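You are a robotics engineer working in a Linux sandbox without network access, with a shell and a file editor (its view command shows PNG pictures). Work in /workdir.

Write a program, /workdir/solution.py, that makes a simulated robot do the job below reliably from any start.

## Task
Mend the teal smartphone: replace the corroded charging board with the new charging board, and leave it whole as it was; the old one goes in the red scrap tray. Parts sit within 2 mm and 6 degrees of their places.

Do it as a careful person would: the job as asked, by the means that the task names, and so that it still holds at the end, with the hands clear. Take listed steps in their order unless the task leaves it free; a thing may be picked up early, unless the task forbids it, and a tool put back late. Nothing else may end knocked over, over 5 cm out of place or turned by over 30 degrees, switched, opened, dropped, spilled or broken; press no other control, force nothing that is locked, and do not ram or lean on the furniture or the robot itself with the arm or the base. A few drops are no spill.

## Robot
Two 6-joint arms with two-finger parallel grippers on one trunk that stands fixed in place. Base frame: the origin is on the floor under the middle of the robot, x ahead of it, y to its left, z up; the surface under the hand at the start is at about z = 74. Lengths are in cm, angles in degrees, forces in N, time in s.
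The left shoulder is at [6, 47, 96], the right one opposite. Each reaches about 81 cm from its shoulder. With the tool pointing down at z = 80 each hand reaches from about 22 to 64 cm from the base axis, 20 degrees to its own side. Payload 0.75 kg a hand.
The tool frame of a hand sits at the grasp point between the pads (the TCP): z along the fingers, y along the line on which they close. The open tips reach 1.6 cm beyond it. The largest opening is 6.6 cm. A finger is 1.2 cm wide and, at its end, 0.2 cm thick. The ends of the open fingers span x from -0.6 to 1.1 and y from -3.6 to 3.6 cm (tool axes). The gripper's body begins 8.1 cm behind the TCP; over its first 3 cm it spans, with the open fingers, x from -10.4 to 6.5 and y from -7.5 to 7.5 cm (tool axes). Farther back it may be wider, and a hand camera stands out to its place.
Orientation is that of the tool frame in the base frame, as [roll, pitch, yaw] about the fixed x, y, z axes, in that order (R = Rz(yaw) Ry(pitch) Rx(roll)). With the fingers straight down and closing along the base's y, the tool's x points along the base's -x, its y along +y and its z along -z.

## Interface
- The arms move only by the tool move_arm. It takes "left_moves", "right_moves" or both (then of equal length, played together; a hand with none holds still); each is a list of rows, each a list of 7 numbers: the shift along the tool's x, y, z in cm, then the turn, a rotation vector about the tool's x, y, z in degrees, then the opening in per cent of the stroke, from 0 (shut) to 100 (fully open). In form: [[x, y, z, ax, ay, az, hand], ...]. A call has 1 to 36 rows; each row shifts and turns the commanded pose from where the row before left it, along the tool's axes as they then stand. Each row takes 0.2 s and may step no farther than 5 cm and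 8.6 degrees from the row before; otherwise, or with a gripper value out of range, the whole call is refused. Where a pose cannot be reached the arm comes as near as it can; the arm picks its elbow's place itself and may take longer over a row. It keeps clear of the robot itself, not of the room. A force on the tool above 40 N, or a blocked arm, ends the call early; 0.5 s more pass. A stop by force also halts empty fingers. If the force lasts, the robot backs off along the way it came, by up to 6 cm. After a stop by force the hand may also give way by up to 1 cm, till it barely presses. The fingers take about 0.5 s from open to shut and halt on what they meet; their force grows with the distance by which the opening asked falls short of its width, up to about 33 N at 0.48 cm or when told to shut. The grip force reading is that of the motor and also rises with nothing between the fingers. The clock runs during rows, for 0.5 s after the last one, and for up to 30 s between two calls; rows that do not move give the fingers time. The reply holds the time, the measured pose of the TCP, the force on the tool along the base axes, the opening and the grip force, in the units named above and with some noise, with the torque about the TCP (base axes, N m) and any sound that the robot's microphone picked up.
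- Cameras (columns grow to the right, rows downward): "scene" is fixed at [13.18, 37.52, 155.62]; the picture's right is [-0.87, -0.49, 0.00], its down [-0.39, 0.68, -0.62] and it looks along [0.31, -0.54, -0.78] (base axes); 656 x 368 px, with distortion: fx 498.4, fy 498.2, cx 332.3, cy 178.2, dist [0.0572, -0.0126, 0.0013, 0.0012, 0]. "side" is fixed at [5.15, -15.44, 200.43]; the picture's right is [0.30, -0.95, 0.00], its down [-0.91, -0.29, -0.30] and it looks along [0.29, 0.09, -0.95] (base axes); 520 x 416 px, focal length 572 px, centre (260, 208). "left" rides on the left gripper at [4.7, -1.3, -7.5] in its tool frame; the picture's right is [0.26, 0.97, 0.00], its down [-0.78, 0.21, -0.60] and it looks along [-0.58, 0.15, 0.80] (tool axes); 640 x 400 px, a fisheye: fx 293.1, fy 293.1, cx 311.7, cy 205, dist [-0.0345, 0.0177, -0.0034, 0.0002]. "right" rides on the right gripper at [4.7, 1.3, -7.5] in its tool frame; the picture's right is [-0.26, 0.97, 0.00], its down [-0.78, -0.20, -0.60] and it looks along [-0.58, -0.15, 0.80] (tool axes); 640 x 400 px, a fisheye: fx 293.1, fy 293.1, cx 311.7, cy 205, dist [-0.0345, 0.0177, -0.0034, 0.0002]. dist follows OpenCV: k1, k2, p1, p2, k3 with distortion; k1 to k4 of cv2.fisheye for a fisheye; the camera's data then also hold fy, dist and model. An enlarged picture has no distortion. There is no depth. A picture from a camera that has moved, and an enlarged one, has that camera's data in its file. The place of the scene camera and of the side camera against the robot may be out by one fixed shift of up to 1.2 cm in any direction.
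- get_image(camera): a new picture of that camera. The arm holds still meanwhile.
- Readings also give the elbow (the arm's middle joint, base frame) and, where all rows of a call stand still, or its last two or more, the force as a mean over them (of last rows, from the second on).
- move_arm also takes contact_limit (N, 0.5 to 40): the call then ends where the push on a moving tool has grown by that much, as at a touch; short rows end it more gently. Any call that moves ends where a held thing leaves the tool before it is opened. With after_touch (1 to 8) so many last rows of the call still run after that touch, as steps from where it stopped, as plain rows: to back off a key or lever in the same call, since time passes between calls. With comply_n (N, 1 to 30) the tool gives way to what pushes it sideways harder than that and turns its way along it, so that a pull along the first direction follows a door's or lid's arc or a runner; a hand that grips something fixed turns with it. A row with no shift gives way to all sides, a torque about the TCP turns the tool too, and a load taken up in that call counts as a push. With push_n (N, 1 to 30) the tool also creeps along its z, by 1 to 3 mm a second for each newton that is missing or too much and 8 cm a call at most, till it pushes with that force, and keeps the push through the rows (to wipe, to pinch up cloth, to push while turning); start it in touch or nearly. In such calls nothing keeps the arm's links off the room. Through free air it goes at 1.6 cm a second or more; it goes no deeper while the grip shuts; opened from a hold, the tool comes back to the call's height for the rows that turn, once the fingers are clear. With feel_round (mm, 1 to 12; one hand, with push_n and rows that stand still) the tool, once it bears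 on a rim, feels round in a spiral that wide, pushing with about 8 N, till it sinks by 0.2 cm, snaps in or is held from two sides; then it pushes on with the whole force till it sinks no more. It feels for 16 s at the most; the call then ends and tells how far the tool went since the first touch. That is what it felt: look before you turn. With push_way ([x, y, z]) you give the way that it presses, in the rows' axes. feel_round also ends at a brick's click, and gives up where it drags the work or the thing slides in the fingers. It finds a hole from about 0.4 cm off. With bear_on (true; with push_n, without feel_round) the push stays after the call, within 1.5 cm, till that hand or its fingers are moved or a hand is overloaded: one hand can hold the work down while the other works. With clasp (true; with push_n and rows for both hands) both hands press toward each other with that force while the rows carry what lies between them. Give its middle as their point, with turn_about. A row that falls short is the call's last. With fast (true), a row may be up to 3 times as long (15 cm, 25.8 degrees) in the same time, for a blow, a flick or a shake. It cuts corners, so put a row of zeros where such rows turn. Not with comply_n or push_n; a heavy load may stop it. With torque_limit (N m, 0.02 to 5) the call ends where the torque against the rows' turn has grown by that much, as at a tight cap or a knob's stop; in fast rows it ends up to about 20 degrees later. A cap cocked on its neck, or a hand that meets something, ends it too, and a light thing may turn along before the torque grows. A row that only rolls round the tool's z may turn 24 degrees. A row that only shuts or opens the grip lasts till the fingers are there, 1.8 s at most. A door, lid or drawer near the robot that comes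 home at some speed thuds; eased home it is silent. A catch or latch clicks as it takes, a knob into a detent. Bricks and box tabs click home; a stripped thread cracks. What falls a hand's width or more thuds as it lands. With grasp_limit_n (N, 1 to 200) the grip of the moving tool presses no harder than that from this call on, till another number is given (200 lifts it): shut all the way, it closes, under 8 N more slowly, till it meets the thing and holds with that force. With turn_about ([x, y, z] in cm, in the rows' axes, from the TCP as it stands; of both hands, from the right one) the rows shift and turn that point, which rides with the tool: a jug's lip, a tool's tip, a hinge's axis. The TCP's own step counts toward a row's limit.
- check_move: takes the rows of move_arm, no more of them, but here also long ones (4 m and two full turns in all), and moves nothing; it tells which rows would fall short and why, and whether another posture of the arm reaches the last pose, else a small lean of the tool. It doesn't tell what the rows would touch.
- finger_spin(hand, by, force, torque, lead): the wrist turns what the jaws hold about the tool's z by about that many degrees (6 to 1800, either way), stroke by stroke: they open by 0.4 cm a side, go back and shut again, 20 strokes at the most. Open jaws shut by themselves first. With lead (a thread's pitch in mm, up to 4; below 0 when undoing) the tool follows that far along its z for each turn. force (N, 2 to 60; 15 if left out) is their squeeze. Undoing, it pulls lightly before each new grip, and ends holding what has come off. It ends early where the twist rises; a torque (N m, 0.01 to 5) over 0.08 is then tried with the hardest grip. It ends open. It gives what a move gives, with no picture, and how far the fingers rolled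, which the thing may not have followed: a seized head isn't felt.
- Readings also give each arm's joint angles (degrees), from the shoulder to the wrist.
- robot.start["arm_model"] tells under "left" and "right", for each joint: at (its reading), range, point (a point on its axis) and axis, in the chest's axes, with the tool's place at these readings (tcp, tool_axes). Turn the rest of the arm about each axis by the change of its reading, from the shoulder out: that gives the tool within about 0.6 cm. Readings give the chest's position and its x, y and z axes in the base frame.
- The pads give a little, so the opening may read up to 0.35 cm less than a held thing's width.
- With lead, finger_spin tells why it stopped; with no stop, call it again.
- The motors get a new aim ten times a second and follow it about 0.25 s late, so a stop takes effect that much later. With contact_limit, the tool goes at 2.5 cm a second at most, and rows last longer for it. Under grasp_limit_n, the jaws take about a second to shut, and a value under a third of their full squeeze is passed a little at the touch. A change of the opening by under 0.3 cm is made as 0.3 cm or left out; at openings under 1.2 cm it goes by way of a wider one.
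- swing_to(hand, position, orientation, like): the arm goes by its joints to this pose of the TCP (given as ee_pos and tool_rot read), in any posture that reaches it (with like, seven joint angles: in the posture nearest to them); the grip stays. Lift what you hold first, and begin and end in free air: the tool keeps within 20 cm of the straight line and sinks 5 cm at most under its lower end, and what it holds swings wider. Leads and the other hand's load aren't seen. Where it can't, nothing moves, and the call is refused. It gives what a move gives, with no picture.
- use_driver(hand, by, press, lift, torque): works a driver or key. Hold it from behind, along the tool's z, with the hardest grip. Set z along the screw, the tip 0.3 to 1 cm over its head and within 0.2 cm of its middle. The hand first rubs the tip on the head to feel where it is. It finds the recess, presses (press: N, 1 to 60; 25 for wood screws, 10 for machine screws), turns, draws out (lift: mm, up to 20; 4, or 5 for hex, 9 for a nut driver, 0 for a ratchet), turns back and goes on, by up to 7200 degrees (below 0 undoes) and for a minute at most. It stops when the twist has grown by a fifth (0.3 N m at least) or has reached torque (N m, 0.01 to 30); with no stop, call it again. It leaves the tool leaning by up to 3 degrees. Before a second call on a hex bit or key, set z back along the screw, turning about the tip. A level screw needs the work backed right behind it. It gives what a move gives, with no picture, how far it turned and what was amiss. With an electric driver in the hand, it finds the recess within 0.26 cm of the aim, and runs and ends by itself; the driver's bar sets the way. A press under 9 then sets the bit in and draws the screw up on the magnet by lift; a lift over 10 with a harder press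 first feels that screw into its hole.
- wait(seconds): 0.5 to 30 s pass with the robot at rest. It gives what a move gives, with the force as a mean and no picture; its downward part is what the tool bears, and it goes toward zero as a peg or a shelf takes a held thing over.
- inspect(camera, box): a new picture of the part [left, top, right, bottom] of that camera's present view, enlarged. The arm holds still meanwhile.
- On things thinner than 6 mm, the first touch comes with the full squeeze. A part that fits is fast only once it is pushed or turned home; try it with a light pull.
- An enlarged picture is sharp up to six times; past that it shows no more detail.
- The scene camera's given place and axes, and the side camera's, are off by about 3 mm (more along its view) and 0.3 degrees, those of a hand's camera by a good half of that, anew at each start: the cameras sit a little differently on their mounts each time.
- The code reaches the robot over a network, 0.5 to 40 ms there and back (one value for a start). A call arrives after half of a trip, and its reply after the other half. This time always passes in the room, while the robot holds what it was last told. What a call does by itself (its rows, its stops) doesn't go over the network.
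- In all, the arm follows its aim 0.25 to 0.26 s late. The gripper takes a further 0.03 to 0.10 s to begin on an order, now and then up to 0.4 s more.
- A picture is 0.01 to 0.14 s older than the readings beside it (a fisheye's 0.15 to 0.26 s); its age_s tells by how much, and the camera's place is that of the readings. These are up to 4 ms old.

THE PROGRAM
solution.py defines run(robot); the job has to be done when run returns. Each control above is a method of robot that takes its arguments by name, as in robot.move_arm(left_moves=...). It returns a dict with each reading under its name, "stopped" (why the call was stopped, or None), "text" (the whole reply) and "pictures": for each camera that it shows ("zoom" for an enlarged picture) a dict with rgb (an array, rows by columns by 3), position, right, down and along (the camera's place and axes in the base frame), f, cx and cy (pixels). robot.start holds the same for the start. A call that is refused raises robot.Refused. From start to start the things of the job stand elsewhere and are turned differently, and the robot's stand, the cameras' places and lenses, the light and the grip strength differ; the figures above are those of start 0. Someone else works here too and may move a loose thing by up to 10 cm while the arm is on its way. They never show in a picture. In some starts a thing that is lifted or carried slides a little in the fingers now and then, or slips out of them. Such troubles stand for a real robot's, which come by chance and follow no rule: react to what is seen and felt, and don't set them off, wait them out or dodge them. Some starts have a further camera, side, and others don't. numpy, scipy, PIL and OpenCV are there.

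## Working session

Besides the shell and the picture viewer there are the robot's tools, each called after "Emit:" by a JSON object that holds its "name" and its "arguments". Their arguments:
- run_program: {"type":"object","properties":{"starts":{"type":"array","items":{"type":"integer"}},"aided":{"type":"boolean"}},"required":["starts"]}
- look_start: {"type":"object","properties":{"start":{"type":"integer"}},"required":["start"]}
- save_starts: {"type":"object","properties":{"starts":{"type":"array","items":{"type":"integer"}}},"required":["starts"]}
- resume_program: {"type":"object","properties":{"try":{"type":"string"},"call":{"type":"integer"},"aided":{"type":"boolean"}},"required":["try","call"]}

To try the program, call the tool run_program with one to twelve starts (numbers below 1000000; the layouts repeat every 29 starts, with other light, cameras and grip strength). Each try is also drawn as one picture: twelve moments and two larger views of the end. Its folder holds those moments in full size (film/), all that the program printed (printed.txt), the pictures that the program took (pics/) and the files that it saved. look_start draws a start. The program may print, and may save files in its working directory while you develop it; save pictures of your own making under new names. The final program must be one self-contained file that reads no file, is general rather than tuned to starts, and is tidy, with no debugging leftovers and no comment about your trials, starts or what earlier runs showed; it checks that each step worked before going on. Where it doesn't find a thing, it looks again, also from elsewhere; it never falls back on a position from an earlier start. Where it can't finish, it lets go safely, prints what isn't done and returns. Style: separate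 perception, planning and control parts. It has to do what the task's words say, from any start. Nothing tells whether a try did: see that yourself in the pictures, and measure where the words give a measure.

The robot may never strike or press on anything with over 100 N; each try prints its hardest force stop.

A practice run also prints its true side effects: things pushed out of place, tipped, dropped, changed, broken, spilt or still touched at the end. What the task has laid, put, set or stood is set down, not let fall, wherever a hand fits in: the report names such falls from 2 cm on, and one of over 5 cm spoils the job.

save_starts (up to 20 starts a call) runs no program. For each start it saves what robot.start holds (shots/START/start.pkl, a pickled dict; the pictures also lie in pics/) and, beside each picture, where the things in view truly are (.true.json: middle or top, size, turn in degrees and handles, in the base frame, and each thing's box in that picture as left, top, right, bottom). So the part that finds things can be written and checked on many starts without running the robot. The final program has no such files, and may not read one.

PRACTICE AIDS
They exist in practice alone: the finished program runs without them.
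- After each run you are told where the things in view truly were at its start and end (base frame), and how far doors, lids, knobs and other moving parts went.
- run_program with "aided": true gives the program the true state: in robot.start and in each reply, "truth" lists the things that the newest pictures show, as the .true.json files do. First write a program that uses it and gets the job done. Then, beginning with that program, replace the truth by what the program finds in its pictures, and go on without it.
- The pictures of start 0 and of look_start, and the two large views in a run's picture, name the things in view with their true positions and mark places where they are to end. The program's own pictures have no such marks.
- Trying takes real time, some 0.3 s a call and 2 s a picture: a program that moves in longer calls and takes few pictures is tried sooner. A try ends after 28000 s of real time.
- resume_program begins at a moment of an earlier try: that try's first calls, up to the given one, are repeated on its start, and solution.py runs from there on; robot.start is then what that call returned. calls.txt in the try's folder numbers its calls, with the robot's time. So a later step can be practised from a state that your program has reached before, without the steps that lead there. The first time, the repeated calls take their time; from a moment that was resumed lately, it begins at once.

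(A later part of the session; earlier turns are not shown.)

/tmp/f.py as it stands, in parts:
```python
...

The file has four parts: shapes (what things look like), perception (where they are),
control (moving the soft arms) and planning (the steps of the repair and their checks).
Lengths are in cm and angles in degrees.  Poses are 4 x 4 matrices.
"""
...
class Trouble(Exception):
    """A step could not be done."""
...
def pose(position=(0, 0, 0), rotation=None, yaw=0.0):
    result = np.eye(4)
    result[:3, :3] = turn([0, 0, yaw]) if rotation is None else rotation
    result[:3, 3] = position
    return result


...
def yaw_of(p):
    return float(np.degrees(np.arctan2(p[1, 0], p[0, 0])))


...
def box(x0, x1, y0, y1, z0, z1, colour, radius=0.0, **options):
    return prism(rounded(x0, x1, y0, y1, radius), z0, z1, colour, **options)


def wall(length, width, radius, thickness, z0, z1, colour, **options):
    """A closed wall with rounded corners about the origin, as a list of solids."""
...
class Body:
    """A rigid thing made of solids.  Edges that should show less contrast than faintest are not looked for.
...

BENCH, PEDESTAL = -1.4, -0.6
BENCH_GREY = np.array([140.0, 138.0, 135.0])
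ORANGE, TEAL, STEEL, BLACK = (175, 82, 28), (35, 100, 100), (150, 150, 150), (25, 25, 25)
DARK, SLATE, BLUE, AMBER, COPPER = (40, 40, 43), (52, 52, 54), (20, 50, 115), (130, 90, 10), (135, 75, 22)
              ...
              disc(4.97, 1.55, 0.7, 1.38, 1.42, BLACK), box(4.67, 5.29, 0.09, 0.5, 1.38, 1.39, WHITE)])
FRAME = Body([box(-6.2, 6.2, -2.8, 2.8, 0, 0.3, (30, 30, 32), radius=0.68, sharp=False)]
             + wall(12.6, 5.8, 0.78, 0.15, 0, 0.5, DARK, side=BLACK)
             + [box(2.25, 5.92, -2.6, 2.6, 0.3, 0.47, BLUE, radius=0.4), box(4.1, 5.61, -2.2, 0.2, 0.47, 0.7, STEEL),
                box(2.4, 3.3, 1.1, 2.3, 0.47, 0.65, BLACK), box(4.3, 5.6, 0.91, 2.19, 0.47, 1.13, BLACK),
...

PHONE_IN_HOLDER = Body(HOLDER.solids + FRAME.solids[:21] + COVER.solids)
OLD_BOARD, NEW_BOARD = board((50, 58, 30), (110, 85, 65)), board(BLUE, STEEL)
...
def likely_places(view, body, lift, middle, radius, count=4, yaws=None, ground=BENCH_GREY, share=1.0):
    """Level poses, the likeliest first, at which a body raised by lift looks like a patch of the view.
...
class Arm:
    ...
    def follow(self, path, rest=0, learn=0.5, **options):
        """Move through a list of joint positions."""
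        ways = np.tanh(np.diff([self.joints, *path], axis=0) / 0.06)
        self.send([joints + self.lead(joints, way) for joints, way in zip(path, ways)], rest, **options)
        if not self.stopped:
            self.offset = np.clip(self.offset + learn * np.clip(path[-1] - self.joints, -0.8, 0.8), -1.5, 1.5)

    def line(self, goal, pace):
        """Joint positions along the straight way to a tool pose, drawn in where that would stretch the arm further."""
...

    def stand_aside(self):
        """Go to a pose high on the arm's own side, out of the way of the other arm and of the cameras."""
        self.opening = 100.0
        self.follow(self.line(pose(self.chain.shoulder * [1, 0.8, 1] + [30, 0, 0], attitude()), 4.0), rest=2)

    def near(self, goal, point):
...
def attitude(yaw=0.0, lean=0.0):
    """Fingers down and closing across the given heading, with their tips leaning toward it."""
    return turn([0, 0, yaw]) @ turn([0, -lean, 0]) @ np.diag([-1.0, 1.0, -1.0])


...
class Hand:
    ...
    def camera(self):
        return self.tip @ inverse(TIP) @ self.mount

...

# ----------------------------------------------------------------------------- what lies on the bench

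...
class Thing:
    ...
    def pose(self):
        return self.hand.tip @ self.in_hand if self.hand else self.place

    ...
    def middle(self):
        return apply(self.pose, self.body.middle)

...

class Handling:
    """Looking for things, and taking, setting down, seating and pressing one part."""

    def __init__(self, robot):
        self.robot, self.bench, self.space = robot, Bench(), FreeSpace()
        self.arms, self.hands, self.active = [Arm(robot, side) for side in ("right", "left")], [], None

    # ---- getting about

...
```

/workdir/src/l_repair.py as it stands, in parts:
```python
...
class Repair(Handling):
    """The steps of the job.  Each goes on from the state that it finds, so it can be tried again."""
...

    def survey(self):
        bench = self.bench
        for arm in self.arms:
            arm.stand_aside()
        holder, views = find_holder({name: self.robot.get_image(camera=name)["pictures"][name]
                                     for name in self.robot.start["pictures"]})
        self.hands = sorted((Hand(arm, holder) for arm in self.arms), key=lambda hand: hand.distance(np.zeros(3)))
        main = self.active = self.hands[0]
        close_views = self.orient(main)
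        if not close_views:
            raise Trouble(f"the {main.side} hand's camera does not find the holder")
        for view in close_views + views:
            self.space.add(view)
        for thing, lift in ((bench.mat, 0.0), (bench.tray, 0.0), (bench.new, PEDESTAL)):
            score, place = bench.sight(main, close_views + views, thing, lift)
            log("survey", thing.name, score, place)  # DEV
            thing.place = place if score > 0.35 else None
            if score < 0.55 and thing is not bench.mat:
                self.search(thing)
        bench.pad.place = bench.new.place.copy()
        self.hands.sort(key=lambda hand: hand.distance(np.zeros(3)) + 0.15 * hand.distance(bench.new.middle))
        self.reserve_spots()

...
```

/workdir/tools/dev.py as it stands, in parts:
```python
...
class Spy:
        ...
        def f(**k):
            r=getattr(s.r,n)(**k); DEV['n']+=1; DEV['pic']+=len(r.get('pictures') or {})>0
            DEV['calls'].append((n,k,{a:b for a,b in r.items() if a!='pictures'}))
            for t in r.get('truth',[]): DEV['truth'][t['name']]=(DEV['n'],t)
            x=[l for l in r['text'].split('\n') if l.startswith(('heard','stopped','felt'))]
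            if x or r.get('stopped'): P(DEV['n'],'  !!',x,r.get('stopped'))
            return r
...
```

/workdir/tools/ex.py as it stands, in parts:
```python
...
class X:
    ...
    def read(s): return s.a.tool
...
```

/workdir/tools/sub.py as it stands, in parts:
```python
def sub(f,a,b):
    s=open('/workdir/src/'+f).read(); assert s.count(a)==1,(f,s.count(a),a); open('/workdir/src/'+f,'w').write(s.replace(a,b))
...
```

```bash
cd /workdir; cat src/d_vision.py | grep -v "# DEV"
```

```text
# ----------------------------------------------------------------------------- perception

class View:
    """A picture with its lens.  Points are given in the camera's own frame."""

    def __init__(self, picture):
        self.rgb = picture["rgb"]
        self.height, self.width = self.rgb.shape[:2]
        self.focal = np.array([picture["f"], picture.get("fy", picture["f"])], float)
        self.centre = np.array([picture["cx"], picture["cy"]], float) - 0.5
        self.model, self.dist = picture.get("model"), picture.get("dist")
        axes = np.c_[picture["right"], picture["down"], picture["along"]]
        self.pose = pose(picture["position"], Rotation.from_matrix(axes).as_matrix())
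        self.smooth = cv2.GaussianBlur(self.rgb.astype(np.float32), (0, 0), 0.8)

    def bend(self, flat):
        k, r2 = self.dist, (flat ** 2).sum(-1, keepdims=True)
        x, y = flat[..., :1], flat[..., 1:]
        skew = np.concatenate([2 * k[2] * x * y + k[3] * (r2 + 2 * x * x),
                               k[2] * (r2 + 2 * y * y) + 2 * k[3] * x * y], -1)
        return flat * (1 + r2 * (k[0] + r2 * (k[1] + r2 * k[4]))) + skew

    def stretch(self, angle):
        k, a2 = self.dist, angle ** 2
        return 1 + a2 * (k[0] + a2 * (k[1] + a2 * (k[2] + a2 * k[3])))

    def project(self, points):
        if self.model == "fisheye":
            radius = np.linalg.norm(points[..., :2], axis=-1, keepdims=True) + 1e-12
            angle = np.arctan2(radius, points[..., 2:])
            flat = points[..., :2] / radius * angle * self.stretch(angle)
        else:
            flat = points[..., :2] / np.maximum(points[..., 2:], 1e-3)
            if self.model:
                flat = self.bend(np.clip(flat, -1.5, 1.5))
        return flat * self.focal + self.centre

    def rays(self, pixels):
        flat = (pixels - self.centre) / self.focal
        if self.model == "fisheye":
            angle = radius = np.linalg.norm(flat, axis=-1, keepdims=True) + 1e-12
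            for _ in range(5):
                angle = radius / self.stretch(angle)
            return np.concatenate([flat / radius * np.sin(angle), np.cos(angle)], -1)
        ideal = flat
        for _ in range(5 if self.model else 0):
            ideal = ideal + flat - self.bend(ideal)
        rays = np.concatenate([ideal, np.ones_like(ideal[..., :1])], -1)
        return rays / np.linalg.norm(rays, axis=-1, keepdims=True)

    def holds(self, pixels, margin=3):
        inside = (pixels > margin).all(-1) & (pixels < [self.width - 1 - margin, self.height - 1 - margin]).all(-1)
        if self.model == "fisheye":
            inside &= np.linalg.norm((pixels - self.centre) / self.focal, axis=-1) < 1.0
        return inside

    def sample(self, pixels):
        grid = pixels.astype(np.float32).reshape(len(pixels), -1, 2)
        values = cv2.remap(self.smooth, grid[..., 0], grid[..., 1], cv2.INTER_LINEAR, borderMode=cv2.BORDER_REPLICATE)
        return values.reshape(*pixels.shape[:-1], 3)


def enlarge(robot, camera, lens, points, least):
    """A new, enlarged picture of a square that holds these points, given in the camera's frame, as far as it can."""
    pixels = np.clip(lens.project(points), 0, [lens.width, lens.height])
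    half = np.clip(np.ptp(pixels, axis=0).max() / 2 + 8, least / 2, lens.height / 2)
    middle = np.clip((pixels.min(0) + pixels.max(0)) / 2, half, [lens.width - half, lens.height - half])
    square = [int(v) for v in np.r_[middle - half, middle + half]]
    return View(robot.inspect(camera=camera, box=square)["pictures"]["zoom"])


def cast(scene, rays, ground=BENCH_GREY):
    """Depth, colour and index of the body that each camera ray meets first in a list of (body, pose)."""
    depth, which = np.full(len(rays), np.inf), np.full(len(rays), -1)
    colour = np.tile(np.array(ground, float), (len(rays), 1))
    for index, (body, place) in enumerate(scene):
        back = inverse(place)
        d, c = body.cast(back[:3, 3], rays @ back[:3, :3].T)
        nearer = d < depth
        depth[nearer], colour[nearer], which[nearer] = d[nearer], c[nearer], index
    return depth, colour, which


def tone(colour):
    return np.log(colour + 18.0)


def unshaded(tones, share):
    """Tones with only a share of their brightness left, so that shadows and glare count for less than colour."""
    return tones - (1 - share) * tones.mean(-1, keepdims=True)


class Edges:
    """The visible edge points of some bodies in one view, with the edge strength across each of them."""

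    STRIDE = 0.5

    def __init__(self, view, scene, targets, frame, reach, vague=(), limit=900):
        self.view, faintest = view, min(scene[i][0].faintest for i in targets)
        points = np.concatenate([apply(scene[i][1], scene[i][0].points) for i in targets])
        tangents = np.concatenate([scene[i][0].tangents @ scene[i][1][:3, :3].T for i in targets])
        pixels = view.project(points)
        keep = np.flatnonzero(view.holds(pixels, 5) & (points[:, 2] > 1))
        keep = keep[np.random.default_rng(0).permutation(len(keep))[:10 * limit]]
        keep = keep[in_sight(np.eye(4), scene, points[keep])][:2 * limit]
        points, tangents, pixels = points[keep], tangents[keep], pixels[keep]
        along = view.project(points + 0.01 * tangents) - pixels
        normals = along[:, ::-1] * [1, -1] / (np.linalg.norm(along, axis=1, keepdims=True) + 1e-12)
        probes = pixels[None] + np.array([-1.3, 1.3, -5.0, 5.0])[:, None, None] * normals[None]
        _, colour, which = cast(scene, view.rays(probes.reshape(-1, 2)))
        colour, which = colour.reshape(4, -1, 3), which.reshape(4, -1)
        distance = np.linalg.norm(points, axis=1)
        contrast = tone(colour[1]) - tone(colour[0])
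        keep = np.flatnonzero(~np.isin(which, vague).any(0) & (np.linalg.norm(contrast, axis=1) > faintest))[:limit]
        self.points = apply(inverse(frame), points[keep])
        self.pixels, self.normals = pixels[keep], normals[keep]
        self.scale = view.focal[0] / np.median(distance[keep]) if len(keep) else 1.0
        self.count = len(keep)
        self.span = int(np.ceil((reach * self.scale + 2) / self.STRIDE))
        if self.count:
            self.measure(contrast[keep])

    def measure(self, contrast):
        steps = np.arange(-self.span - 3, self.span + 4) * self.STRIDE
        sideways = self.normals[:, None, ::-1] * [1, -1]
        line = self.pixels[:, None] + steps[None, :, None] * self.normals[:, None]
        values = sum(self.view.sample(line + k * sideways) for k in (-1.5, 0, 1.5)) / 3
        size = np.linalg.norm(contrast, axis=1)[:, None]
        way = (contrast / size)[:, None]
        change = tone(values[:, 6:]) - tone(values[:, :-6])
        match = (change * way).sum(2)
        stray = np.linalg.norm(change - match[..., None] * way, axis=2)
        slope = ((values[:, 5:-1] - values[:, 1:-5]) * np.sign(way)).sum(2)
        # Between two like greys, the light decides which is the brighter.
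        match, self.slope = np.where(size < 0.35, np.abs([match, slope]), [match, slope])
        self.strength = np.tanh(np.maximum(match - 0.6 * stray, 0) / (0.45 * np.clip(size, 0.3, 1.6)))

    def shifts(self, frame):
        """How far each point has moved across its edge, in pixels, with the bodies at this pose."""
        return ((self.view.project(apply(frame, self.points)) - self.pixels) * self.normals).sum(1)

    def jacobian(self, frame):
        base = self.shifts(frame)
        return base, np.stack([(self.shifts(frame @ nudge(d * 1e-3)) - base) * 1e3 for d in np.eye(6)], 1)

    def nearest(self, shifts, window):
        """For each point the best edge near its present shift: its place in pixels, and its strength."""
        rows = np.arange(self.count)
        steps = np.arange(-self.span, self.span + 1) * self.STRIDE
        weighted = self.strength * np.exp(-0.5 * ((steps - shifts[:, None]) / window) ** 2)
        index = np.clip(weighted.argmax(1), 1, 2 * self.span - 1)
        strength = self.strength[rows, index]
        for _ in range(3):
            around = np.stack([self.slope[rows, index + k] for k in (0, -1, 1)])
            index = np.clip(index + np.array([0, -1, 1])[around.argmax(0)], 1, 2 * self.span - 1)
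        a, b, c = (self.slope[rows, index + k] for k in (-1, 0, 1))
        fine = np.clip(0.5 * (a - c) / np.minimum(a - 2 * b + c, -1e-6), -0.6, 0.6)
        return steps[index] + fine * self.STRIDE, strength


class Fit:
    """The motion that brings some bodies to where a view shows them, and the share of their edges found there."""

    def __init__(self, motion, support=0.0, count=0):
        self.motion, self.support, self.count = motion, support, count


def sweep(edges, frame, reach, twist, depth):
    """The best shift and turn in the frame's own plane, and shift along the line of sight, out of a grid."""
    cell = max(reach / 10, 1.0 / edges.scale)
    line = np.arange(-int(reach / cell), int(reach / cell) + 1) * cell
    grid = np.stack(np.meshgrid(line, line), -1).reshape(-1, 2)
    radius, distance = np.linalg.norm(edges.points[:, :2], axis=1).max(), np.linalg.norm(frame[:3, 3])
    turns = int(min(8, np.radians(twist) * radius / cell + 0.5))
    layers = int(min(2, depth / distance * radius / cell + 0.5))
    rows = np.arange(min(edges.count, 300))
    strength = maximum_filter1d(edges.strength[rows], max(1, int(cell * edges.scale / edges.STRIDE)), axis=1)
    moved = grid @ edges.jacobian(frame)[1][rows, :2].T
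    best, best_score = frame, -1.0
    for layer in np.arange(-layers, layers + 1) / max(layers, 1):
        for share in np.arange(-turns, turns + 1) / max(turns, 1):
            lifted = pose(frame[:3, 3] * layer * depth / distance) @ frame
            shifts = edges.shifts(lifted @ pose(yaw=share * twist))[rows] + moved
            index = np.clip((shifts / edges.STRIDE + edges.span + 0.5).astype(int), 0, 2 * edges.span)
            score = strength[rows, index].sum(1)
            score *= 1 - 0.08 * (grid ** 2).sum(1) / reach ** 2 - 0.04 * share ** 2 - 0.03 * layer ** 2
            if score.max() > best_score:
                best, best_score = lifted @ pose([*grid[score.argmax()], 0], yaw=share * twist), score.max()
    return best


def polish(edges, frame, prior, spread, windows):
    """Robust least squares on the edge distances, with the pose held to its prior by the given spread."""
    stiffness = np.diag(1.0 / np.asarray(spread, float) ** 2)
    for window in windows:
        shifts, jacobian = edges.jacobian(frame)
        places, strength = edges.nearest(shifts, window)
        misses = places - shifts
        weights = strength * np.exp(-0.5 * (misses / window) ** 2) * (strength > 0.2) / (4.0 * window) ** 2
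        normal = stiffness + jacobian.T @ (jacobian * weights[:, None])
        pull = jacobian.T @ (weights * misses) - stiffness @ step_of(inverse(prior) @ frame)
        frame = frame @ nudge(np.linalg.solve(normal, pull))
    return frame, float(np.mean((np.abs(misses) < max(1.5, 0.025 * edges.scale)) & (strength > 0.3)))


def fit(view, movers, others, vague, pivot, spread, reach=0.3, twist=0.0, riders=()):
    """Match some bodies to a view.  All bodies come as (body, pose), in the frame in which the view has its pose.

    The others and the vague ones hide what lies behind them, and no edge next to a vague one is used.
    Riders are vague ones that go with the movers.
    The spread (three shifts, three turns) says how far the movers may be off, along and about the pivot's axes.
    """
    camera = inverse(view.pose)
    prior = frame = camera @ pivot
    still = [(body, camera @ place) for body, place in [*vague, *others]]
    unsure = len(movers) + np.arange(len(riders) + len(vague))
    depth, stages = min(spread[2], reach), []
    while reach > 0.22:
        stages.append((reach, twist, depth))
        reach, twist, depth = reach / 4, twist / 4, depth / 2
    for reach, twist, depth in [*stages, (0.12, 0, 0), (0.04, 0, 0)]:
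        scene = [(body, frame @ inverse(pivot) @ place) for body, place in [*movers, *riders]] + still
        edges = Edges(view, scene, range(len(movers)), frame, 1.6 * reach + 0.05 * twist, unsure)
        if edges.count < 8:
            return Fit(np.eye(4))
        if reach > 0.22:
            frame = sweep(edges, frame, reach, twist, depth)
        widest = max(1.5, (0.15 if reach > 0.22 else 0.3) * reach * edges.scale)
        frame, support = polish(edges, frame, prior, spread, np.geomspace(widest, max(1.0, widest / 3), 5))
    return Fit(rigid(view.pose @ frame @ inverse(pivot)), support, edges.count)


def from_above(view, height, middle, radius, cell):
    """The tones of a square on a level plane, as a view shows them, and where it shows them."""
    line = np.arange(-int(radius / cell), int(radius / cell) + 1) * cell
    grid = np.stack([*np.meshgrid(middle[0] + line, middle[1] + line), np.full((len(line),) * 2, height)], -1)
    points = apply(inverse(view.pose), grid)
    pixels = view.project(points)
    seen = view.holds(pixels) & (points[..., 2] > 0.4 * np.linalg.norm(points, axis=-1))
    return tone(view.sample(pixels)), seen


def likely_places(view, body, lift, middle, radius, count=4, yaws=None, ground=BENCH_GREY, share=1.0):
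    """Level poses, the likeliest first, at which a body raised by lift looks like a patch of the view.

    The patch takes in a rim in the ground's colour; with no ground given, only the marks on the body count.
    """
    size = body.high[:2] - body.low[:2]
    cell = max(0.1, np.sqrt(size.prod()) / 28)
    rim, ground = (-1, BENCH_GREY) if ground is None else (3, ground)
    x, y = (np.arange(-n, n + 1) * cell for n in (size / 2 / cell + rim).astype(int))
    rays = np.stack([*np.meshgrid(x, y), np.full((len(y), len(x)), -500.0)], -1).reshape(-1, 3)
    rays /= np.linalg.norm(rays, axis=1, keepdims=True)
    colours = cast([(body, pose(-body.middle - [0, 0, 500]))], rays, ground)[1].reshape(len(y), len(x), 3)
    pattern = cv2.GaussianBlur(tone(colours).astype(np.float32), (0, 0), 0.8)
    pattern = unshaded(pattern - pattern.mean((0, 1)), share)
    height = 0.75 * body.high[2] + 0.25 * body.low[2] + lift
    tones, seen = from_above(view, height, middle, 1.42 * radius + size.max() / 2, cell)
    if not seen.any():
        return []
    tones[~seen] = np.median(tones[seen], 0)
    tones = cv2.GaussianBlur(unshaded(tones, share), (0, 0), 0.6)
    centre, found = (len(tones) - 1) / 2, []
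    step = 10 if size.max() < 6 else 6
    for yaw in np.arange(0, 360, step) if yaws is None else yaws:
        turned = cv2.warpAffine(tones, cv2.getRotationMatrix2D((centre, centre), float(yaw), 1), tones.shape[:2],
                                borderMode=cv2.BORDER_REPLICATE)
        spread = (cv2.blur(turned ** 2, (len(x), len(y))) - cv2.blur(turned, (len(x), len(y))) ** 2).sum(2)
        match = sum(cv2.filter2D(turned[..., k], -1, pattern[..., k]) for k in range(3)) / (len(x) * len(y))
        score = 2 * match / (spread + pattern.var((0, 1)).sum())
        for row, column in np.argwhere((score == cv2.dilate(score, np.ones((9, 9)))) & (score > 0.2)):
            offset = turn([0, 0, yaw])[:2, :2] @ (np.array([column, row]) - centre) * cell
            if np.abs(offset).max() < radius:
                found.append((score[row, column], middle[:2] + offset, yaw))
    places = []
    for _, spot, yaw in sorted(found, key=lambda entry: -entry[0]):
        if len(places) < count and all(np.linalg.norm(spot - other) > 0.4 * size.min() or abs(wrap(yaw - turned)) > 50
                                       for other, turned in places):
            places.append((spot, yaw))
    return [pose([*spot, lift], yaw=yaw) @ pose([*-body.middle[:2], 0]) for spot, yaw in places]


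def plainness(tones):
    """How even and how grey some tones are; 1 at most."""
    unevenness, hue = np.ptp(np.percentile(tones.mean(1), [25, 75])), np.percentile(np.ptp(tones, axis=1), 80)
    return float(1 - 3 * max(unevenness - 0.12, 0) - 5 * max(hue - 0.2, 0))


def likeness(view, body, place, others=(), vague=(), margin=None):
    """How well the colours on and round a body agree with a view, beyond what the other bodies explain; 1 at most.

    For a body that is as grey as the bench, the marks on it may count alone.
    """
    if margin is None:
        margins = [max(0.3, 0.2 * (body.high - body.low)[:2].min())] + [-0.12] * body.grey
        return max(likeness(view, body, place, others, vague, margin) for margin in margins)
    x, y = (np.linspace(body.low[k] - margin, body.high[k] + margin, 70) for k in (0, 1))
    camera = inverse(view.pose)
    grid = np.stack([*np.meshgrid(x, y), np.full((70, 70), body.high[2])], -1).reshape(-1, 3)
    pixels = view.project(apply(camera @ place, grid))
    scene, rays = [(b, camera @ p) for b, p in [(body, place), *others, *vague]], view.rays(pixels)
    _, colours, which = cast(scene, rays)
    seen = view.holds(pixels) & (which <= len(others))
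    if (seen & (which == 0)).sum() < 400:
        return 0.0
    if body.slope is not None:
        outlined = fit(view, [(body, place)], others, vague, place, [0.01] * 6, 0.1).support
        return outlined * plainness(tone(view.sample(pixels))[seen & (which == 0)])
    shown, drawn, bare = tone(view.sample(pixels))[seen], tone(colours[seen]), tone(cast(scene[1:], rays[seen])[1])

    def agreement(tones, share):
        a, b = unshaded(tones - tones.mean(0), share), unshaded(shown - shown.mean(0), share)
        return max(float(2 * (a * b).sum() / ((a ** 2).sum() + (b ** 2).sum())), 0.0)

    return max((agreement(drawn, share) - agreement(bare, share)) / (1 - 0.7 * agreement(bare, share))
               for share in (0.5, 0.15))


def half_turned(body, place):
    return place @ pose(body.middle, yaw=180) @ pose(-body.middle)


def bare_bench(view, middle, radius, cell):
    """Which cells of a square about the holder this view shows as empty bench top."""
    tones, seen = from_above(view, BENCH, middle, radius, cell)
    tones = cv2.GaussianBlur(tones, (0, 0), 1.0)
    steep = np.sqrt(sum((np.gradient(tones, cell, axis=k) ** 2).sum(2) for k in (0, 1)))
    colourless = np.ptp(tones - np.median(tones[seen], 0), axis=2) < 0.25 if seen.any() else seen
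    count, labels = cv2.connectedComponents((seen & colourless & (steep < 0.12)).astype(np.uint8), connectivity=4)
    line = (np.arange(len(tones)) - len(tones) // 2) * cell
    outside = np.maximum(np.abs(line + middle[0])[None] - HOLDER.high[0],
                         np.abs(line + middle[1])[:, None] - HOLDER.high[1])
    ring = (outside > 0) & (outside < 6) & (labels > 0)
    free = np.zeros(seen.shape, bool)
    if ring.sum() * cell ** 2 > 10:
        brightness = tones[ring].sum(1)
        usual = np.median(tones[ring][brightness >= np.median(brightness)], 0)
        for label in np.flatnonzero(np.bincount(labels.ravel())[1:] * cell ** 2 > 15) + 1:
            difference = np.median(tones[labels == label], 0) - usual
            if np.ptp(difference) < 0.08 and abs(difference.mean()) < 0.3:
                free |= labels == label
    return free


def open_bench(view, scene, middle, radius, margin):
    """The points of a square of the bench top, a millimetre apart, their tones, and which are seen past the scene."""
    tones, seen = from_above(view, BENCH, middle, radius, 0.1)
    line = (np.arange(len(tones)) - len(tones) // 2) * 0.1
    points = np.stack([*np.meshgrid(middle[0] + line, middle[1] + line), np.full(seen.shape, BENCH)], -1)
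    seen &= in_sight(view.pose, scene, points.reshape(-1, 3)).reshape(seen.shape)
    return points, tones, cv2.erode(seen.astype(np.uint8), np.ones((2 * round(10 * margin) + 1,) * 2)) > 0


def marks_on_bench(view, scene, middle, radius):
    """The points of a square of the bench top that a view shows past the scene, and which of them look unlike it."""
    points, tones, seen = open_bench(view, scene, middle, radius, 0.6)
    if seen.sum() < 100:
        return np.zeros((0, 3)), np.zeros(0, bool)
    difference = tones[seen] - np.percentile(tones[seen], 60, axis=0)
    steep = np.hypot(*np.gradient(cv2.GaussianBlur(tones.mean(2), (0, 0), 1.0), 0.1))[seen]
    return points[seen], (np.ptp(difference, axis=1) > 0.2) | (steep > 1.7)


def specks_on_bench(view, scene, middle, radius):
    """The points of the bench top at which a view shows small grey things that are not in the scene, plainest first."""
    points, tones, seen = open_bench(view, scene, middle, radius, 0.3)
    seen &= cv2.dilate(np.ptp(tones, axis=2), np.ones((7, 7))) < 0.3
    sharp = seen * np.clip(np.abs(cv2.Laplacian(cv2.GaussianBlur(tones.mean(2), (0, 0), 1.0), -1)) - 0.008, 0, 0.03)
    busy = cv2.GaussianBlur(sharp, (0, 0), 7) - 1.5 * cv2.GaussianBlur(sharp, (0, 0), 20)
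    peaks = (busy == cv2.dilate(busy, np.ones((25, 25)))) & (busy > 0.001)
    return points[peaks][np.argsort(-busy[peaks])]


def in_sight(camera, scene, points):
    """Which points no body of the scene hides from a camera at this pose."""
    rays = points - camera[:3, 3]
    distance = np.linalg.norm(rays, axis=1)
    depth = cast([(body, pose(-camera[:3, 3]) @ place) for body, place in scene], rays / distance[:, None])[0]
    return depth > distance - 0.01


def meeting_point(sights):
    """The point nearest to some lines of sight, each given by a camera's position and a point seen from there."""
    ways = [(point - origin) / np.linalg.norm(point - origin) for origin, point in sights]
    across = [np.eye(3) - np.outer(way, way) for way in ways]
    return np.linalg.solve(sum(across), sum(matrix @ point for matrix, (_, point) in zip(across, sights)))


def find_holder(pictures):
    """The holder's pose in the base frame, and the fixed cameras' views in the holder's frame."""
    body, found = PHONE_IN_HOLDER, []
    for name, picture in pictures.items():
        view, fixed, best = View(picture), name not in ("left", "right"), (0.0, None)
        slack = 0.5 if fixed else 3.0
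        for place in likely_places(view, body, 75.4, np.array([42.0, 0.0]), 30, count=2):
            result = fit(view, [(body, place)], [], [], place, [1.5, 1.5, 0.6 * slack, slack, slack, 5], 2.0, 5)
            for option in (result.motion @ place, half_turned(body, result.motion @ place)):
                score = likeness(view, body, option) * result.support
                if score > best[0]:
                    best = score, option
        if best[0] > 0.15:
            found.append((best[0] + 0.5 * fixed, best[1], view if fixed else None))
    if not found:
        raise Trouble("the phone in its holder is not to be seen")
    holder = max(found, key=lambda entry: entry[0])[1]
    views = []
    for _, place, view in found:
        if view and np.linalg.norm((place - holder)[:3, 3]) < 3:
            view.pose = inverse(pose(place[:3, 3], yaw=yaw_of(holder))) @ view.pose
            views.append(view)
    return pose(holder[:3, 3], yaw=yaw_of(holder)), views
```

```bash
cd /workdir; cp -r src /tmp/src_069; grep -l "i_bench" tools/* /tmp/*.py 2>/dev/null; git status 2>/dev/null | head -1
mv src/i_bench.py src/e_bench.py
cat > /tmp/e.py <<'EOF'
exec(open('tools/sub.py').read())
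sub('a_base.py','''The file has four parts: shapes (what things look like), perception (where they are),
control (moving the soft arms) and planning (the steps of the repair and their checks).
''','''The file's parts are: shapes (what things look like), perception (where they are), control (moving the soft arms),
planning (which hand takes what, how, and to where) and the repair (its steps, each with its check).
''')
sub('d_vision.py','# ----------------------------------------------------------------------------- perception\n',
    '# ----------------------------------------------------------------------------- perception: pictures\n')
sub('e_bench.py','------ what lies on the bench','------ perception: what lies on the bench')
sub('k_handling.py','class Handling:','# ----------------------------------------------------------------------------- the repair\n\nclass Handling:')
sub('c_models.py','BENCH, PEDESTAL = -1.4, -0.6\n','''# Levels count from the top of the phone's holder, whose middle is the origin of the frame that the job is done in.
BENCH, PEDESTAL, BENCH_ABOVE_FLOOR = -1.4, -0.6, 74.0
''')
sub('c_models.py','''FRAME = Body([box(-6.2, 6.2, -2.8, 2.8, 0, 0.3, (30, 30, 32), radius=0.68, sharp=False)]
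             + wall(12.6, 5.8, 0.78, 0.15, 0, 0.5, DARK, side=BLACK)
''','''SHELL = ([box(-6.2, 6.2, -2.8, 2.8, 0, 0.3, (30, 30, 32), radius=0.68, sharp=False)]
         + wall(12.6, 5.8, 0.78, 0.15, 0, 0.5, DARK, side=BLACK))
FRAME = Body(SHELL
''')
sub('c_models.py','FRAME.solids[:21]','SHELL')
sub('d_vision.py','likely_places(view, body, 75.4, ','likely_places(view, body, BENCH_ABOVE_FLOOR - BENCH, ')
sub('g_arm.py','''    def stand_aside(self):
        """Go to a pose high on the arm's own side, out of the way of the other arm and of the cameras."""
        self.opening = 100.0
        self.follow(self.line(pose(self.chain.shoulder * [1, 0.8, 1] + [30, 0, 0], attitude()), 4.0), rest=2)
''','''    def stand_aside(self, share=0.8):
        """Go to a pose high on the arm's own side, this share as far out as its shoulder, clear of the other arm."""
        self.opening = 100.0
        self.follow(self.line(pose(self.chain.shoulder * [1, share, 1] + [30, 0, 0], attitude()), 4.0), rest=2)
''')
sub('l_repair.py','''            arm.stand_aside()
        holder''','''            arm.stand_aside((0.8, 0.45, 0.6)[self.failures % 3])
        holder''')
EOF
python3 /tmp/e.py; tools/final.sh /tmp/f.py; python3 tools/names.py /tmp/f.py | grep -v "unused local"; awk 'length>120' /tmp/f.py; grep -n "^# ---" /tmp/f.py; python3 -c "
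import sys; sys.path.insert(0,'/tmp'); import f; print(len(f.SHELL), len(f.PHONE_IN_HOLDER.solids))"; grep -n -E "log\(|truth|DEV|open\(|pickle" /tmp/f.py; grep -n -B3 -A3 "^# ---" /tmp/f.py | cut -c1-110 | head -70
```

```text
/tmp/e.py
/tmp/e1.py
/tmp/e3.py
/tmp/e4.py
/tmp/p1.py
/tmp/p2.py
/tmp/p3.py
/tmp/p4.py
/tmp/p5.py
/tmp/p6.py
/tmp/p7.py
unused globals ['finger', 'run', 'STOP_GREY']
attrs never read set()
long lines 0 max 120
74:# ----------------------------------------------------------------------------- shapes
253:# ----------------------------------------------------------------------------- perception: pictures
666:# ----------------------------------------------------------------------------- perception: what lies on the bench
1052:# ----------------------------------------------------------------------------- control
1377:# ----------------------------------------------------------------------------- planning
1633:# ----------------------------------------------------------------------------- the repair
21 41
337:    return np.log(colour + 18.0)
71-    return (angle + period / 2) % period - period / 2
72-
73-
74:# ----------------------------------------------------------------------------- shapes
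75-
76-class Solid:
77-    """A convex solid with the edges by which it can be found.  Seen at a slant, its sides take on their sh
--
250-FINGERS = {sign: finger(sign) for sign in (-1, 1)}
251-
252-
253:# ----------------------------------------------------------------------------- perception: pictures
254-
255-class View:
256-    """A picture with its lens.  Points are given in the camera's own frame."""
--
663-    return pose(holder[:3, 3], yaw=yaw_of(holder)), views
664-
665-
666:# ----------------------------------------------------------------------------- perception: what lies on t
667-
668-LEANS = (0, 5, -5, 10, -10, 15, -15, 20, -20, 25, -25, 30, -30)
669-
--
1049-        sight = apply(place, thing.body.middle) - view.pose[:3, 3]
1050-        lower = [pose(sight * drop / abs(sight[2])) @ place for drop in (0, 0.5, 1.0) if thing.wide]
1051-        return best_of([(score, place)] + [self.rate(hand, view, thing, guess) for guess in lower])
1052:# ----------------------------------------------------------------------------- control
1053-
1054-REACH = 57.0
1055-
--
1374-                break
1375-
1376-
1377:# ----------------------------------------------------------------------------- planning
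1378-
1379-def overreach(hand, tip):
1380-    """By how much a pose lies beyond a hand's easy reach, or too near to the trunk."""
--
1630-    raise Trouble("the scrap tray is out of reach")
1631-
1632-
1633:# ----------------------------------------------------------------------------- the repair
1634-
1635-class Handling:
1636-    """Looking for things, and taking, setting down, seating and pressing one part."""
```

```bash
cd /workdir; printf '\n\n' >> src/e_bench.py
cat > /tmp/e.py <<'EOF'
exec(open('tools/sub.py').read())
sub('l_repair.py','''    def survey(self):
        bench = self.bench
        for arm in self.arms:
            arm.stand_aside((0.8, 0.45, 0.6)[self.failures % 3])
        holder, views = find_holder({name: self.robot.get_image(camera=name)["pictures"][name]
                                     for name in self.robot.start["pictures"]})
''','''    def overview(self, inward):
        """A picture from each camera, taken with the hands at their sides or further in; they end at their sides."""
        for arm in self.arms:
            arm.stand_aside(inward)
        pictures = {name: self.robot.get_image(camera=name)["pictures"][name] for name in self.robot.start["pictures"]}
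        if inward:
            for arm in self.arms:
                arm.stand_aside()
        return pictures

    def survey(self):
        bench = self.bench
        holder, views = find_holder(self.overview(inward=8 * (self.failures % 3)))
''')
sub('g_arm.py','''    def stand_aside(self, share=0.8):
        """Go to a pose high on the arm's own side, this share as far out as its shoulder, clear of the other arm."""
        self.opening = 100.0
        self.follow(self.line(pose(self.chain.shoulder * [1, share, 1] + [30, 0, 0], attitude()), 4.0), rest=2)
''','''    def stand_aside(self, inward=0.0):
        """Go to a pose high on the arm's own side, out of the way of the other arm and of the cameras."""
        self.opening, (x, y, z) = 100.0, self.chain.shoulder
        self.follow(self.line(pose([x + 30, 0.8 * y - inward * np.sign(y), z], attitude()), 4.0), rest=2)
''')
EOF
python3 /tmp/e.py; tools/final.sh /tmp/f.py; python3 tools/names.py /tmp/f.py | grep -v "unused local"
cp /tmp/f.py solution.py
cat >> solution.py <<'EOF'


_real = find_holder
_count = [0]
def find_holder(pictures):
    _count[0] += 1
    holder, views = _real(pictures)
    print("holder", holder[:3, 3].round(2), round(yaw_of(holder), 1), len(views))
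    try:
        h2, _ = _real({k: v for k, v in pictures.items() if k in ("left", "right")})
        print("  hands only", h2[:3, 3].round(2), round(yaw_of(h2), 1))
    except Trouble as t:
        print("  hands only:", t)
    if _count[0] < 3:
        raise Trouble("test")
    return holder, views
_steps = Repair.steps
Repair.steps = lambda self: _steps(self)[:2]
EOF
python3 -m py_compile solution.py
```

```text
unused globals ['STOP_GREY', 'run', 'finger']
attrs never read set()
long lines 0 max 120
```

Emit:
{"name": "run_program", "arguments": {"starts": [2114,2115], "aided": true}}

```text
start 2114: the program ran to its end; ended at 157 s after 87 calls; force stops 0; side effects: none; picture: runs/070_start2114/film.png
truly, at the start (base frame, cm): new charging board middle [38.0, 8.0, 75.3], turned -90.0 degrees; smartphone frame middle [43.8, -4.5, 76.0], turned -90.0 degrees; teal back cover middle [43.8, -4.5, 76.3], turned -90.0 degrees; scrap top [48.5, 9.5, 74.4], turned -90.0 degrees; red scrap tray middle [48.5, 9.5, 75.1], turned -90.0 degrees; display module middle [40.5, -31.2, 75.3], turned -90.0 degrees; earpiece capsule middle [40.5, -37.3, 75.3], turned -90.0 degrees; round loudspeaker middle [51.0, -31.2, 75.4], turned -90.0 degrees; white torch lamp middle [40.5, -42.0, 75.4], turned -90.0 degrees; smartphone leaflet middle [67.2, -4.7, 87.3], turned -92.0 degrees; grey chassis middle [53.0, -39.0, 75.7], turned -90.0 degrees; rubber keypad middle [40.5, -48.0, 75.4], turned -90.0 degrees
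truly, at the end (base frame, cm): new charging board middle [38.0, 8.0, 75.3], turned -90.0 degrees; white battery middle [42.9, -4.5, 76.0], turned -90.0 degrees; square loudspeaker middle [38.8, -3.0, 76.2], turned -90.0 degrees; charging coil middle [43.0, -4.5, 76.2], turned -90.0 degrees; smartphone frame middle [43.8, -4.5, 76.0], turned -90.0 degrees; amber link cable middle [42.8, -5.3, 75.9], turned -90.0 degrees; connector guard middle [38.8, -5.1, 76.4], turned -90.0 degrees; teal back cover middle [29.2, -13.2, 74.5], turned -1.0 degrees; corroded charging board middle [38.8, -4.5, 75.9], turned -90.0 degrees; scrap top [48.5, 9.5, 74.4], turned -90.0 degrees; earpiece capsule middle [40.5, -37.3, 75.3], turned -90.0 degrees; white torch lamp middle [40.5, -42.0, 75.4], turned -90.0 degrees; display module middle [40.5, -31.2, 75.3], turned -90.0 degrees; rubber keypad middle [40.5, -48.0, 75.4], turned -90.0 degrees; round loudspeaker middle [51.0, -31.2, 75.4], turned -90.0 degrees; grey chassis middle [53.0, -39.0, 75.7], turned -90.0 degrees
holder [44.34 -5.24 75.39] 0.1 2
  hands only: the phone in its holder is not to be seen
Trying again: test.
holder [44.34 -5.23 75.39] 0.0 2
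  hands only: the phone in its holder is not to be seen
Trying again: test.
holder [44.34 -5.24 75.39] 0.1 2
  hands only: the phone in its holder is not to be seen
The new charging board is in, the phone is closed, and the old board lies in the scrap tray.

start 2115: the program ran to its end; ended at 101 s after 59 calls; force stops 0; side effects: none; picture: runs/070_start2115/film.png
truly, at the start (base frame, cm): new charging board middle [43.0, 8.0, 75.3], turned -90.0 degrees; smartphone frame middle [48.8, -4.5, 76.0], turned -90.0 degrees; teal back cover middle [48.8, -4.5, 76.3], turned -90.0 degrees; scrap top [53.5, 9.5, 74.4], turned -90.0 degrees; display module middle [45.5, -31.2, 75.3], turned -90.0 degrees; earpiece capsule middle [45.5, -37.3, 75.3], turned -90.0 degrees; round loudspeaker middle [56.0, -31.2, 75.4], turned -90.0 degrees; red scrap tray middle [53.5, 9.5, 75.1], turned -90.0 degrees; white torch lamp middle [45.5, -42.0, 75.4], turned -90.0 degrees; grey chassis middle [58.0, -39.0, 75.7], turned -90.0 degrees
truly, at the end (base frame, cm): new charging board middle [43.0, 8.0, 75.3], turned -90.0 degrees; white battery middle [47.9, -4.5, 76.0], turned -90.0 degrees; square loudspeaker middle [43.8, -3.0, 76.2], turned -90.0 degrees; charging coil middle [48.0, -4.5, 76.2], turned -90.0 degrees; smartphone frame middle [48.8, -4.5, 76.0], turned -90.0 degrees; amber link cable middle [47.8, -5.3, 75.9], turned -90.0 degrees; connector guard middle [43.8, -5.1, 76.4], turned -90.0 degrees; teal back cover middle [31.6, -8.2, 74.5], turned -91.0 degrees; corroded charging board middle [43.8, -4.5, 75.9], turned -90.0 degrees; scrap top [53.5, 9.5, 74.4], turned -90.0 degrees; earpiece capsule middle [45.5, -37.3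, 75.3], turned -90.0 degrees; white torch lamp middle [45.5, -42.0, 75.4], turned -90.0 degrees; display module middle [45.5, -31.2, 75.3], turned -90.0 degrees; rubber keypad middle [45.5, -48.0, 75.4], turned -90.0 degrees; round loudspeaker middle [56.0, -31.2, 75.4], turned -90.0 degrees; grey chassis middle [58.0, -39.0, 75.7], turned -90.0 degrees
holder [48.71 -4.22 75.51] -0.1 2
  hands only: the phone in its holder is not to be seen
Trying again: test.
holder [48.71 -4.22 75.51] -0.1 2
  hands only: the phone in its holder is not to be seen
Trying again: test.
holder [48.7  -4.22 75.51] -0.1 1
  hands only: the phone in its holder is not to be seen
The new charging board is in, the phone is closed, and the old board lies in the scrap tray.
```

```bash
cd /workdir; ls runs/070_start2114/pics | grep png | head -20 | tr '\n' ' '; python3 - <<'EOF'
import cv2,glob,numpy as np,os
fs=sorted([f for f in glob.glob('/workdir/runs/070_start2114/pics/*.png') if 'left' in f or 'right' in f],key=lambda f:int(os.path.basename(f).split('_')[0]))
fs=[f for f in fs if int(os.path.basename(f).split('_')[0])>0][:6]
print(fs)
ims=[cv2.imread(f) for f in fs]
cv2.imwrite('/workdir/view/a.png',np.vstack([np.hstack(ims[i:i+2]) for i in (0,2,4)]))
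EOF
```

```text
000_left.png 000_right.png 000_scene.png 000_side.png 003_scene.png 004_right.png 005_left.png 006_side.png 010_scene.png 011_right.png 012_left.png 013_side.png 019_scene.png 020_right.png 021_left.png 022_side.png 028_zoom.png 030_right.png 034_zoom.png 036_right.png ['/workdir/runs/070_start2114/pics/004_right.png', '/workdir/runs/070_start2114/pics/005_left.png', '/workdir/runs/070_start2114/pics/011_right.png', '/workdir/runs/070_start2114/pics/012_left.png', '/workdir/runs/070_start2114/pics/020_right.png', '/workdir/runs/070_start2114/pics/021_left.png']
```

View /workdir/view/a.png

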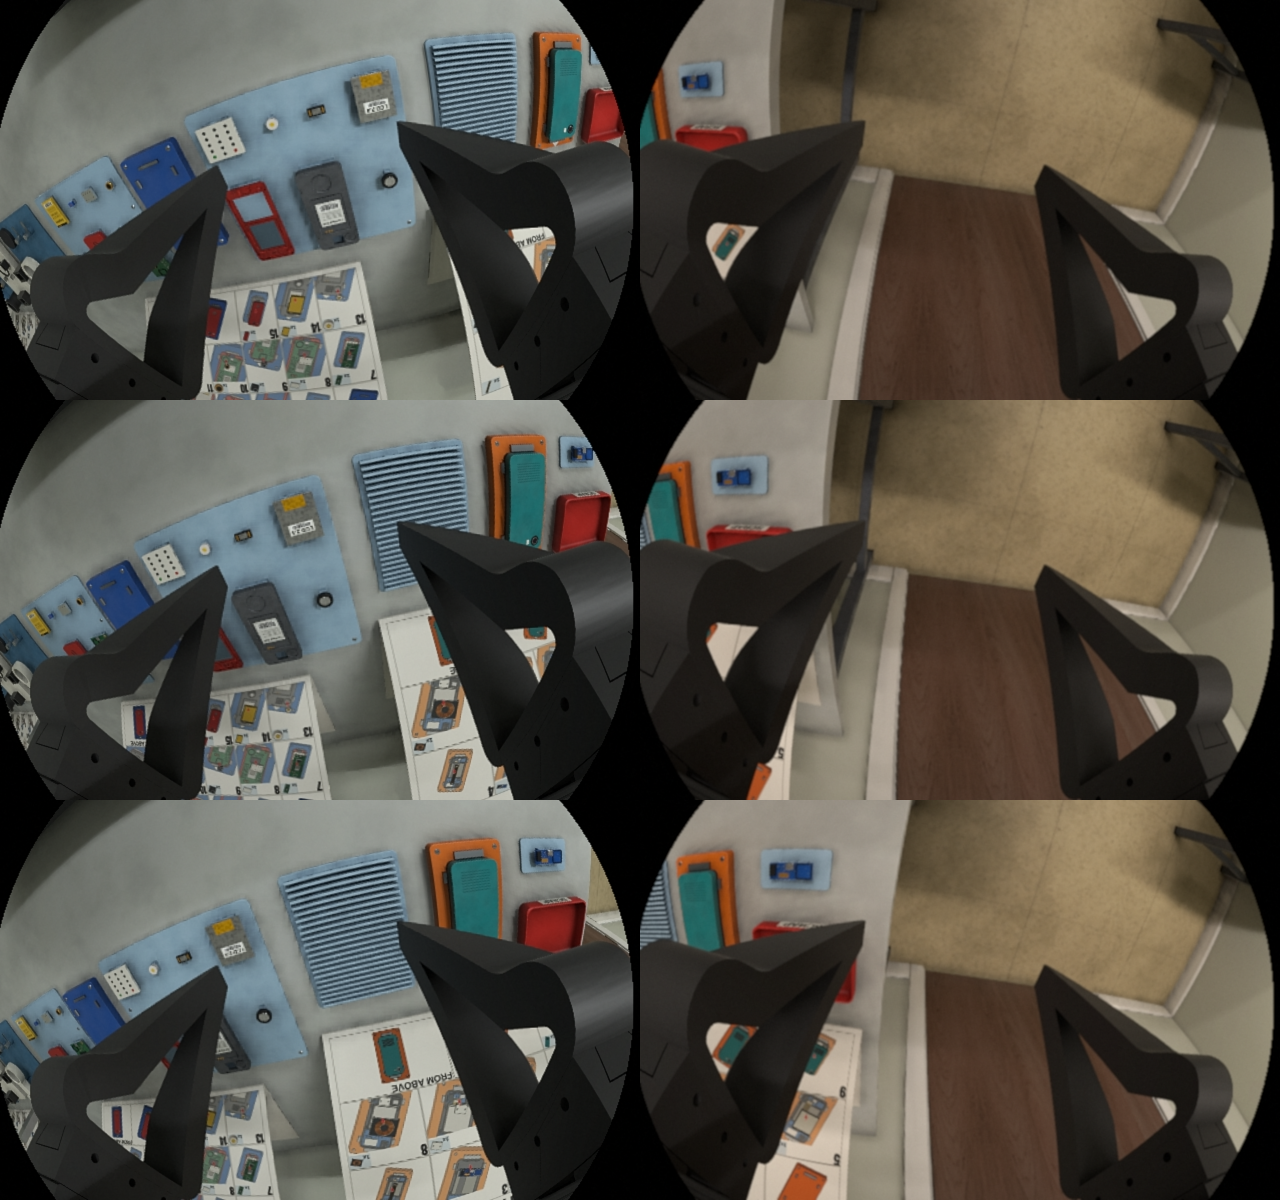

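```bash
cd /workdir; ls shots | wc -l; cat > /tmp/t.py <<'EOF'
import sys,glob,json,os,cv2,numpy as np
sys.path.insert(0,'/tmp'); import f
def load(p):
    d=json.load(open(p[:-4]+'.json')); d['rgb']=cv2.imread(p)[...,::-1].copy(); return d
for run in sorted(glob.glob('runs/069_*'))[:8]:
    fs=sorted([p for p in glob.glob(run+'/pics/*.png') if p.endswith(('left.png','right.png'))],key=lambda p:int(os.path.basename(p).split('_')[0]))
    out=[]
    for p in fs[:2]+fs[4:5]:
        d=load(p); name=p.split('_')[-1][:-4]
        try:
            h,_=f.find_holder({name:d}); out.append(f"{os.path.basename(p)} {np.round(d['position'])} -> {h[:3,3].round(1)} {f.yaw_of(h):.0f}")
        except f.Trouble: out.append(f"{os.path.basename(p)} {np.round(d['position'])} none")
    print(run[-4:],' | '.join(out))
EOF
python3 /tmp/t.py
```

```text
29
2099 000_left.png [ 23.   9. 114.] none | 000_right.png [ 27. -14. 113.] -> [48.3 -2.2 75.9] 2 | 012_right.png [38. -5. 98.] -> [48.7 -3.1 75.5] 2
2103 000_left.png [ 29.  10. 108.] none | 000_right.png [ 27. -15. 114.] -> [49.7 -9.  75.4] 6 | 012_right.png [39. -8. 98.] -> [49.5 -9.5 75. ] 7
2104 000_left.png [ 28.  11. 113.] -> [49.8 -2.7 74.9] 4 | 000_right.png [ 33. -16. 106.] -> [47.8 -4.2 75.5] -2 | 012_right.png [37. -5. 98.] -> [47.9 -4.6 75.1] -1
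2105 000_left.png [ 32.  18. 109.] -> [44.8  1.3 74.3] -2 | 000_right.png [ 23.  -6. 115.] -> [45.   0.9 75.9] -3 | 012_left.png [33.  2. 98.] -> [44.6  0.8 75.4] -1
2106 000_left.png [ 38.  27. 108.] none | 000_right.png [ 28. -12. 107.] -> [43.5  1.  75.5] 3 | 012_left.png [33.  2. 98.] -> [44.   0.4 75.3] -2
2107 000_left.png [ 23.   8. 114.] none | 000_right.png [ 40. -28. 109.] -> [ 47.7 -11.   73.6] 8 | 012_right.png [40. -8. 98.] -> [50.  -9.3 75.4] 8
2108 000_left.png [ 30.   5. 108.] none | 000_right.png [ 32. -30. 114.] none | 012_right.png [ 44. -14.  98.] -> [ 54.3 -14.6  75.1] 2
2109 000_left.png [ 28.  12. 113.] none | 000_right.png [ 33. -16. 105.] -> [48.8 -4.5 74.8] 2 | 012_right.png [38. -5. 98.] -> [49.2 -4.5 74.9] 2
```

```bash
cd /workdir; cat > /tmp/e.py <<'EOF'
exec(open('tools/sub.py').read())
sub('l_repair.py','''    def overview(self, inward):
        """A picture from each camera, taken with the hands at their sides or further in; they end at their sides."""
        for arm in self.arms:
            arm.stand_aside(inward)
        pictures = {name: self.robot.get_image(camera=name)["pictures"][name] for name in self.robot.start["pictures"]}
        if inward:
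            for arm in self.arms:
                arm.stand_aside()
        return pictures
''','''    def overview(self):
        """A picture from each camera.  After a failure, the hands take turns to look from ever nearer the middle."""
        scout = self.arms[(self.failures + 1) % 2]
        for arm in self.arms:
            arm.stand_aside()
        if self.failures:
            scout.stand_aside(inward=20 + 2 * self.failures)
        pictures = {name: self.robot.get_image(camera=name)["pictures"][name] for name in self.robot.start["pictures"]}
        if self.failures:
            scout.stand_aside()
        return pictures
''')
sub('l_repair.py','self.overview(inward=8 * (self.failures % 3))','self.overview()')
EOF
python3 /tmp/e.py; tools/final.sh /tmp/f.py; python3 tools/names.py /tmp/f.py | grep -v "unused local"
cp /tmp/f.py solution.py
cat >> solution.py <<'EOF'


_real = find_holder
def find_holder(pictures):
    holder, views = _real({k: v for k, v in pictures.items() if k in ("left", "right")})
    print("hands only", holder[:3, 3].round(2), round(yaw_of(holder), 1))
    return holder, views
_steps = Repair.steps
Repair.steps = lambda self: _steps(self)[:2]
EOF
python3 -m py_compile solution.py
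```

```text
unused globals ['finger', 'STOP_GREY', 'run']
attrs never read set()
long lines 0 max 120
```

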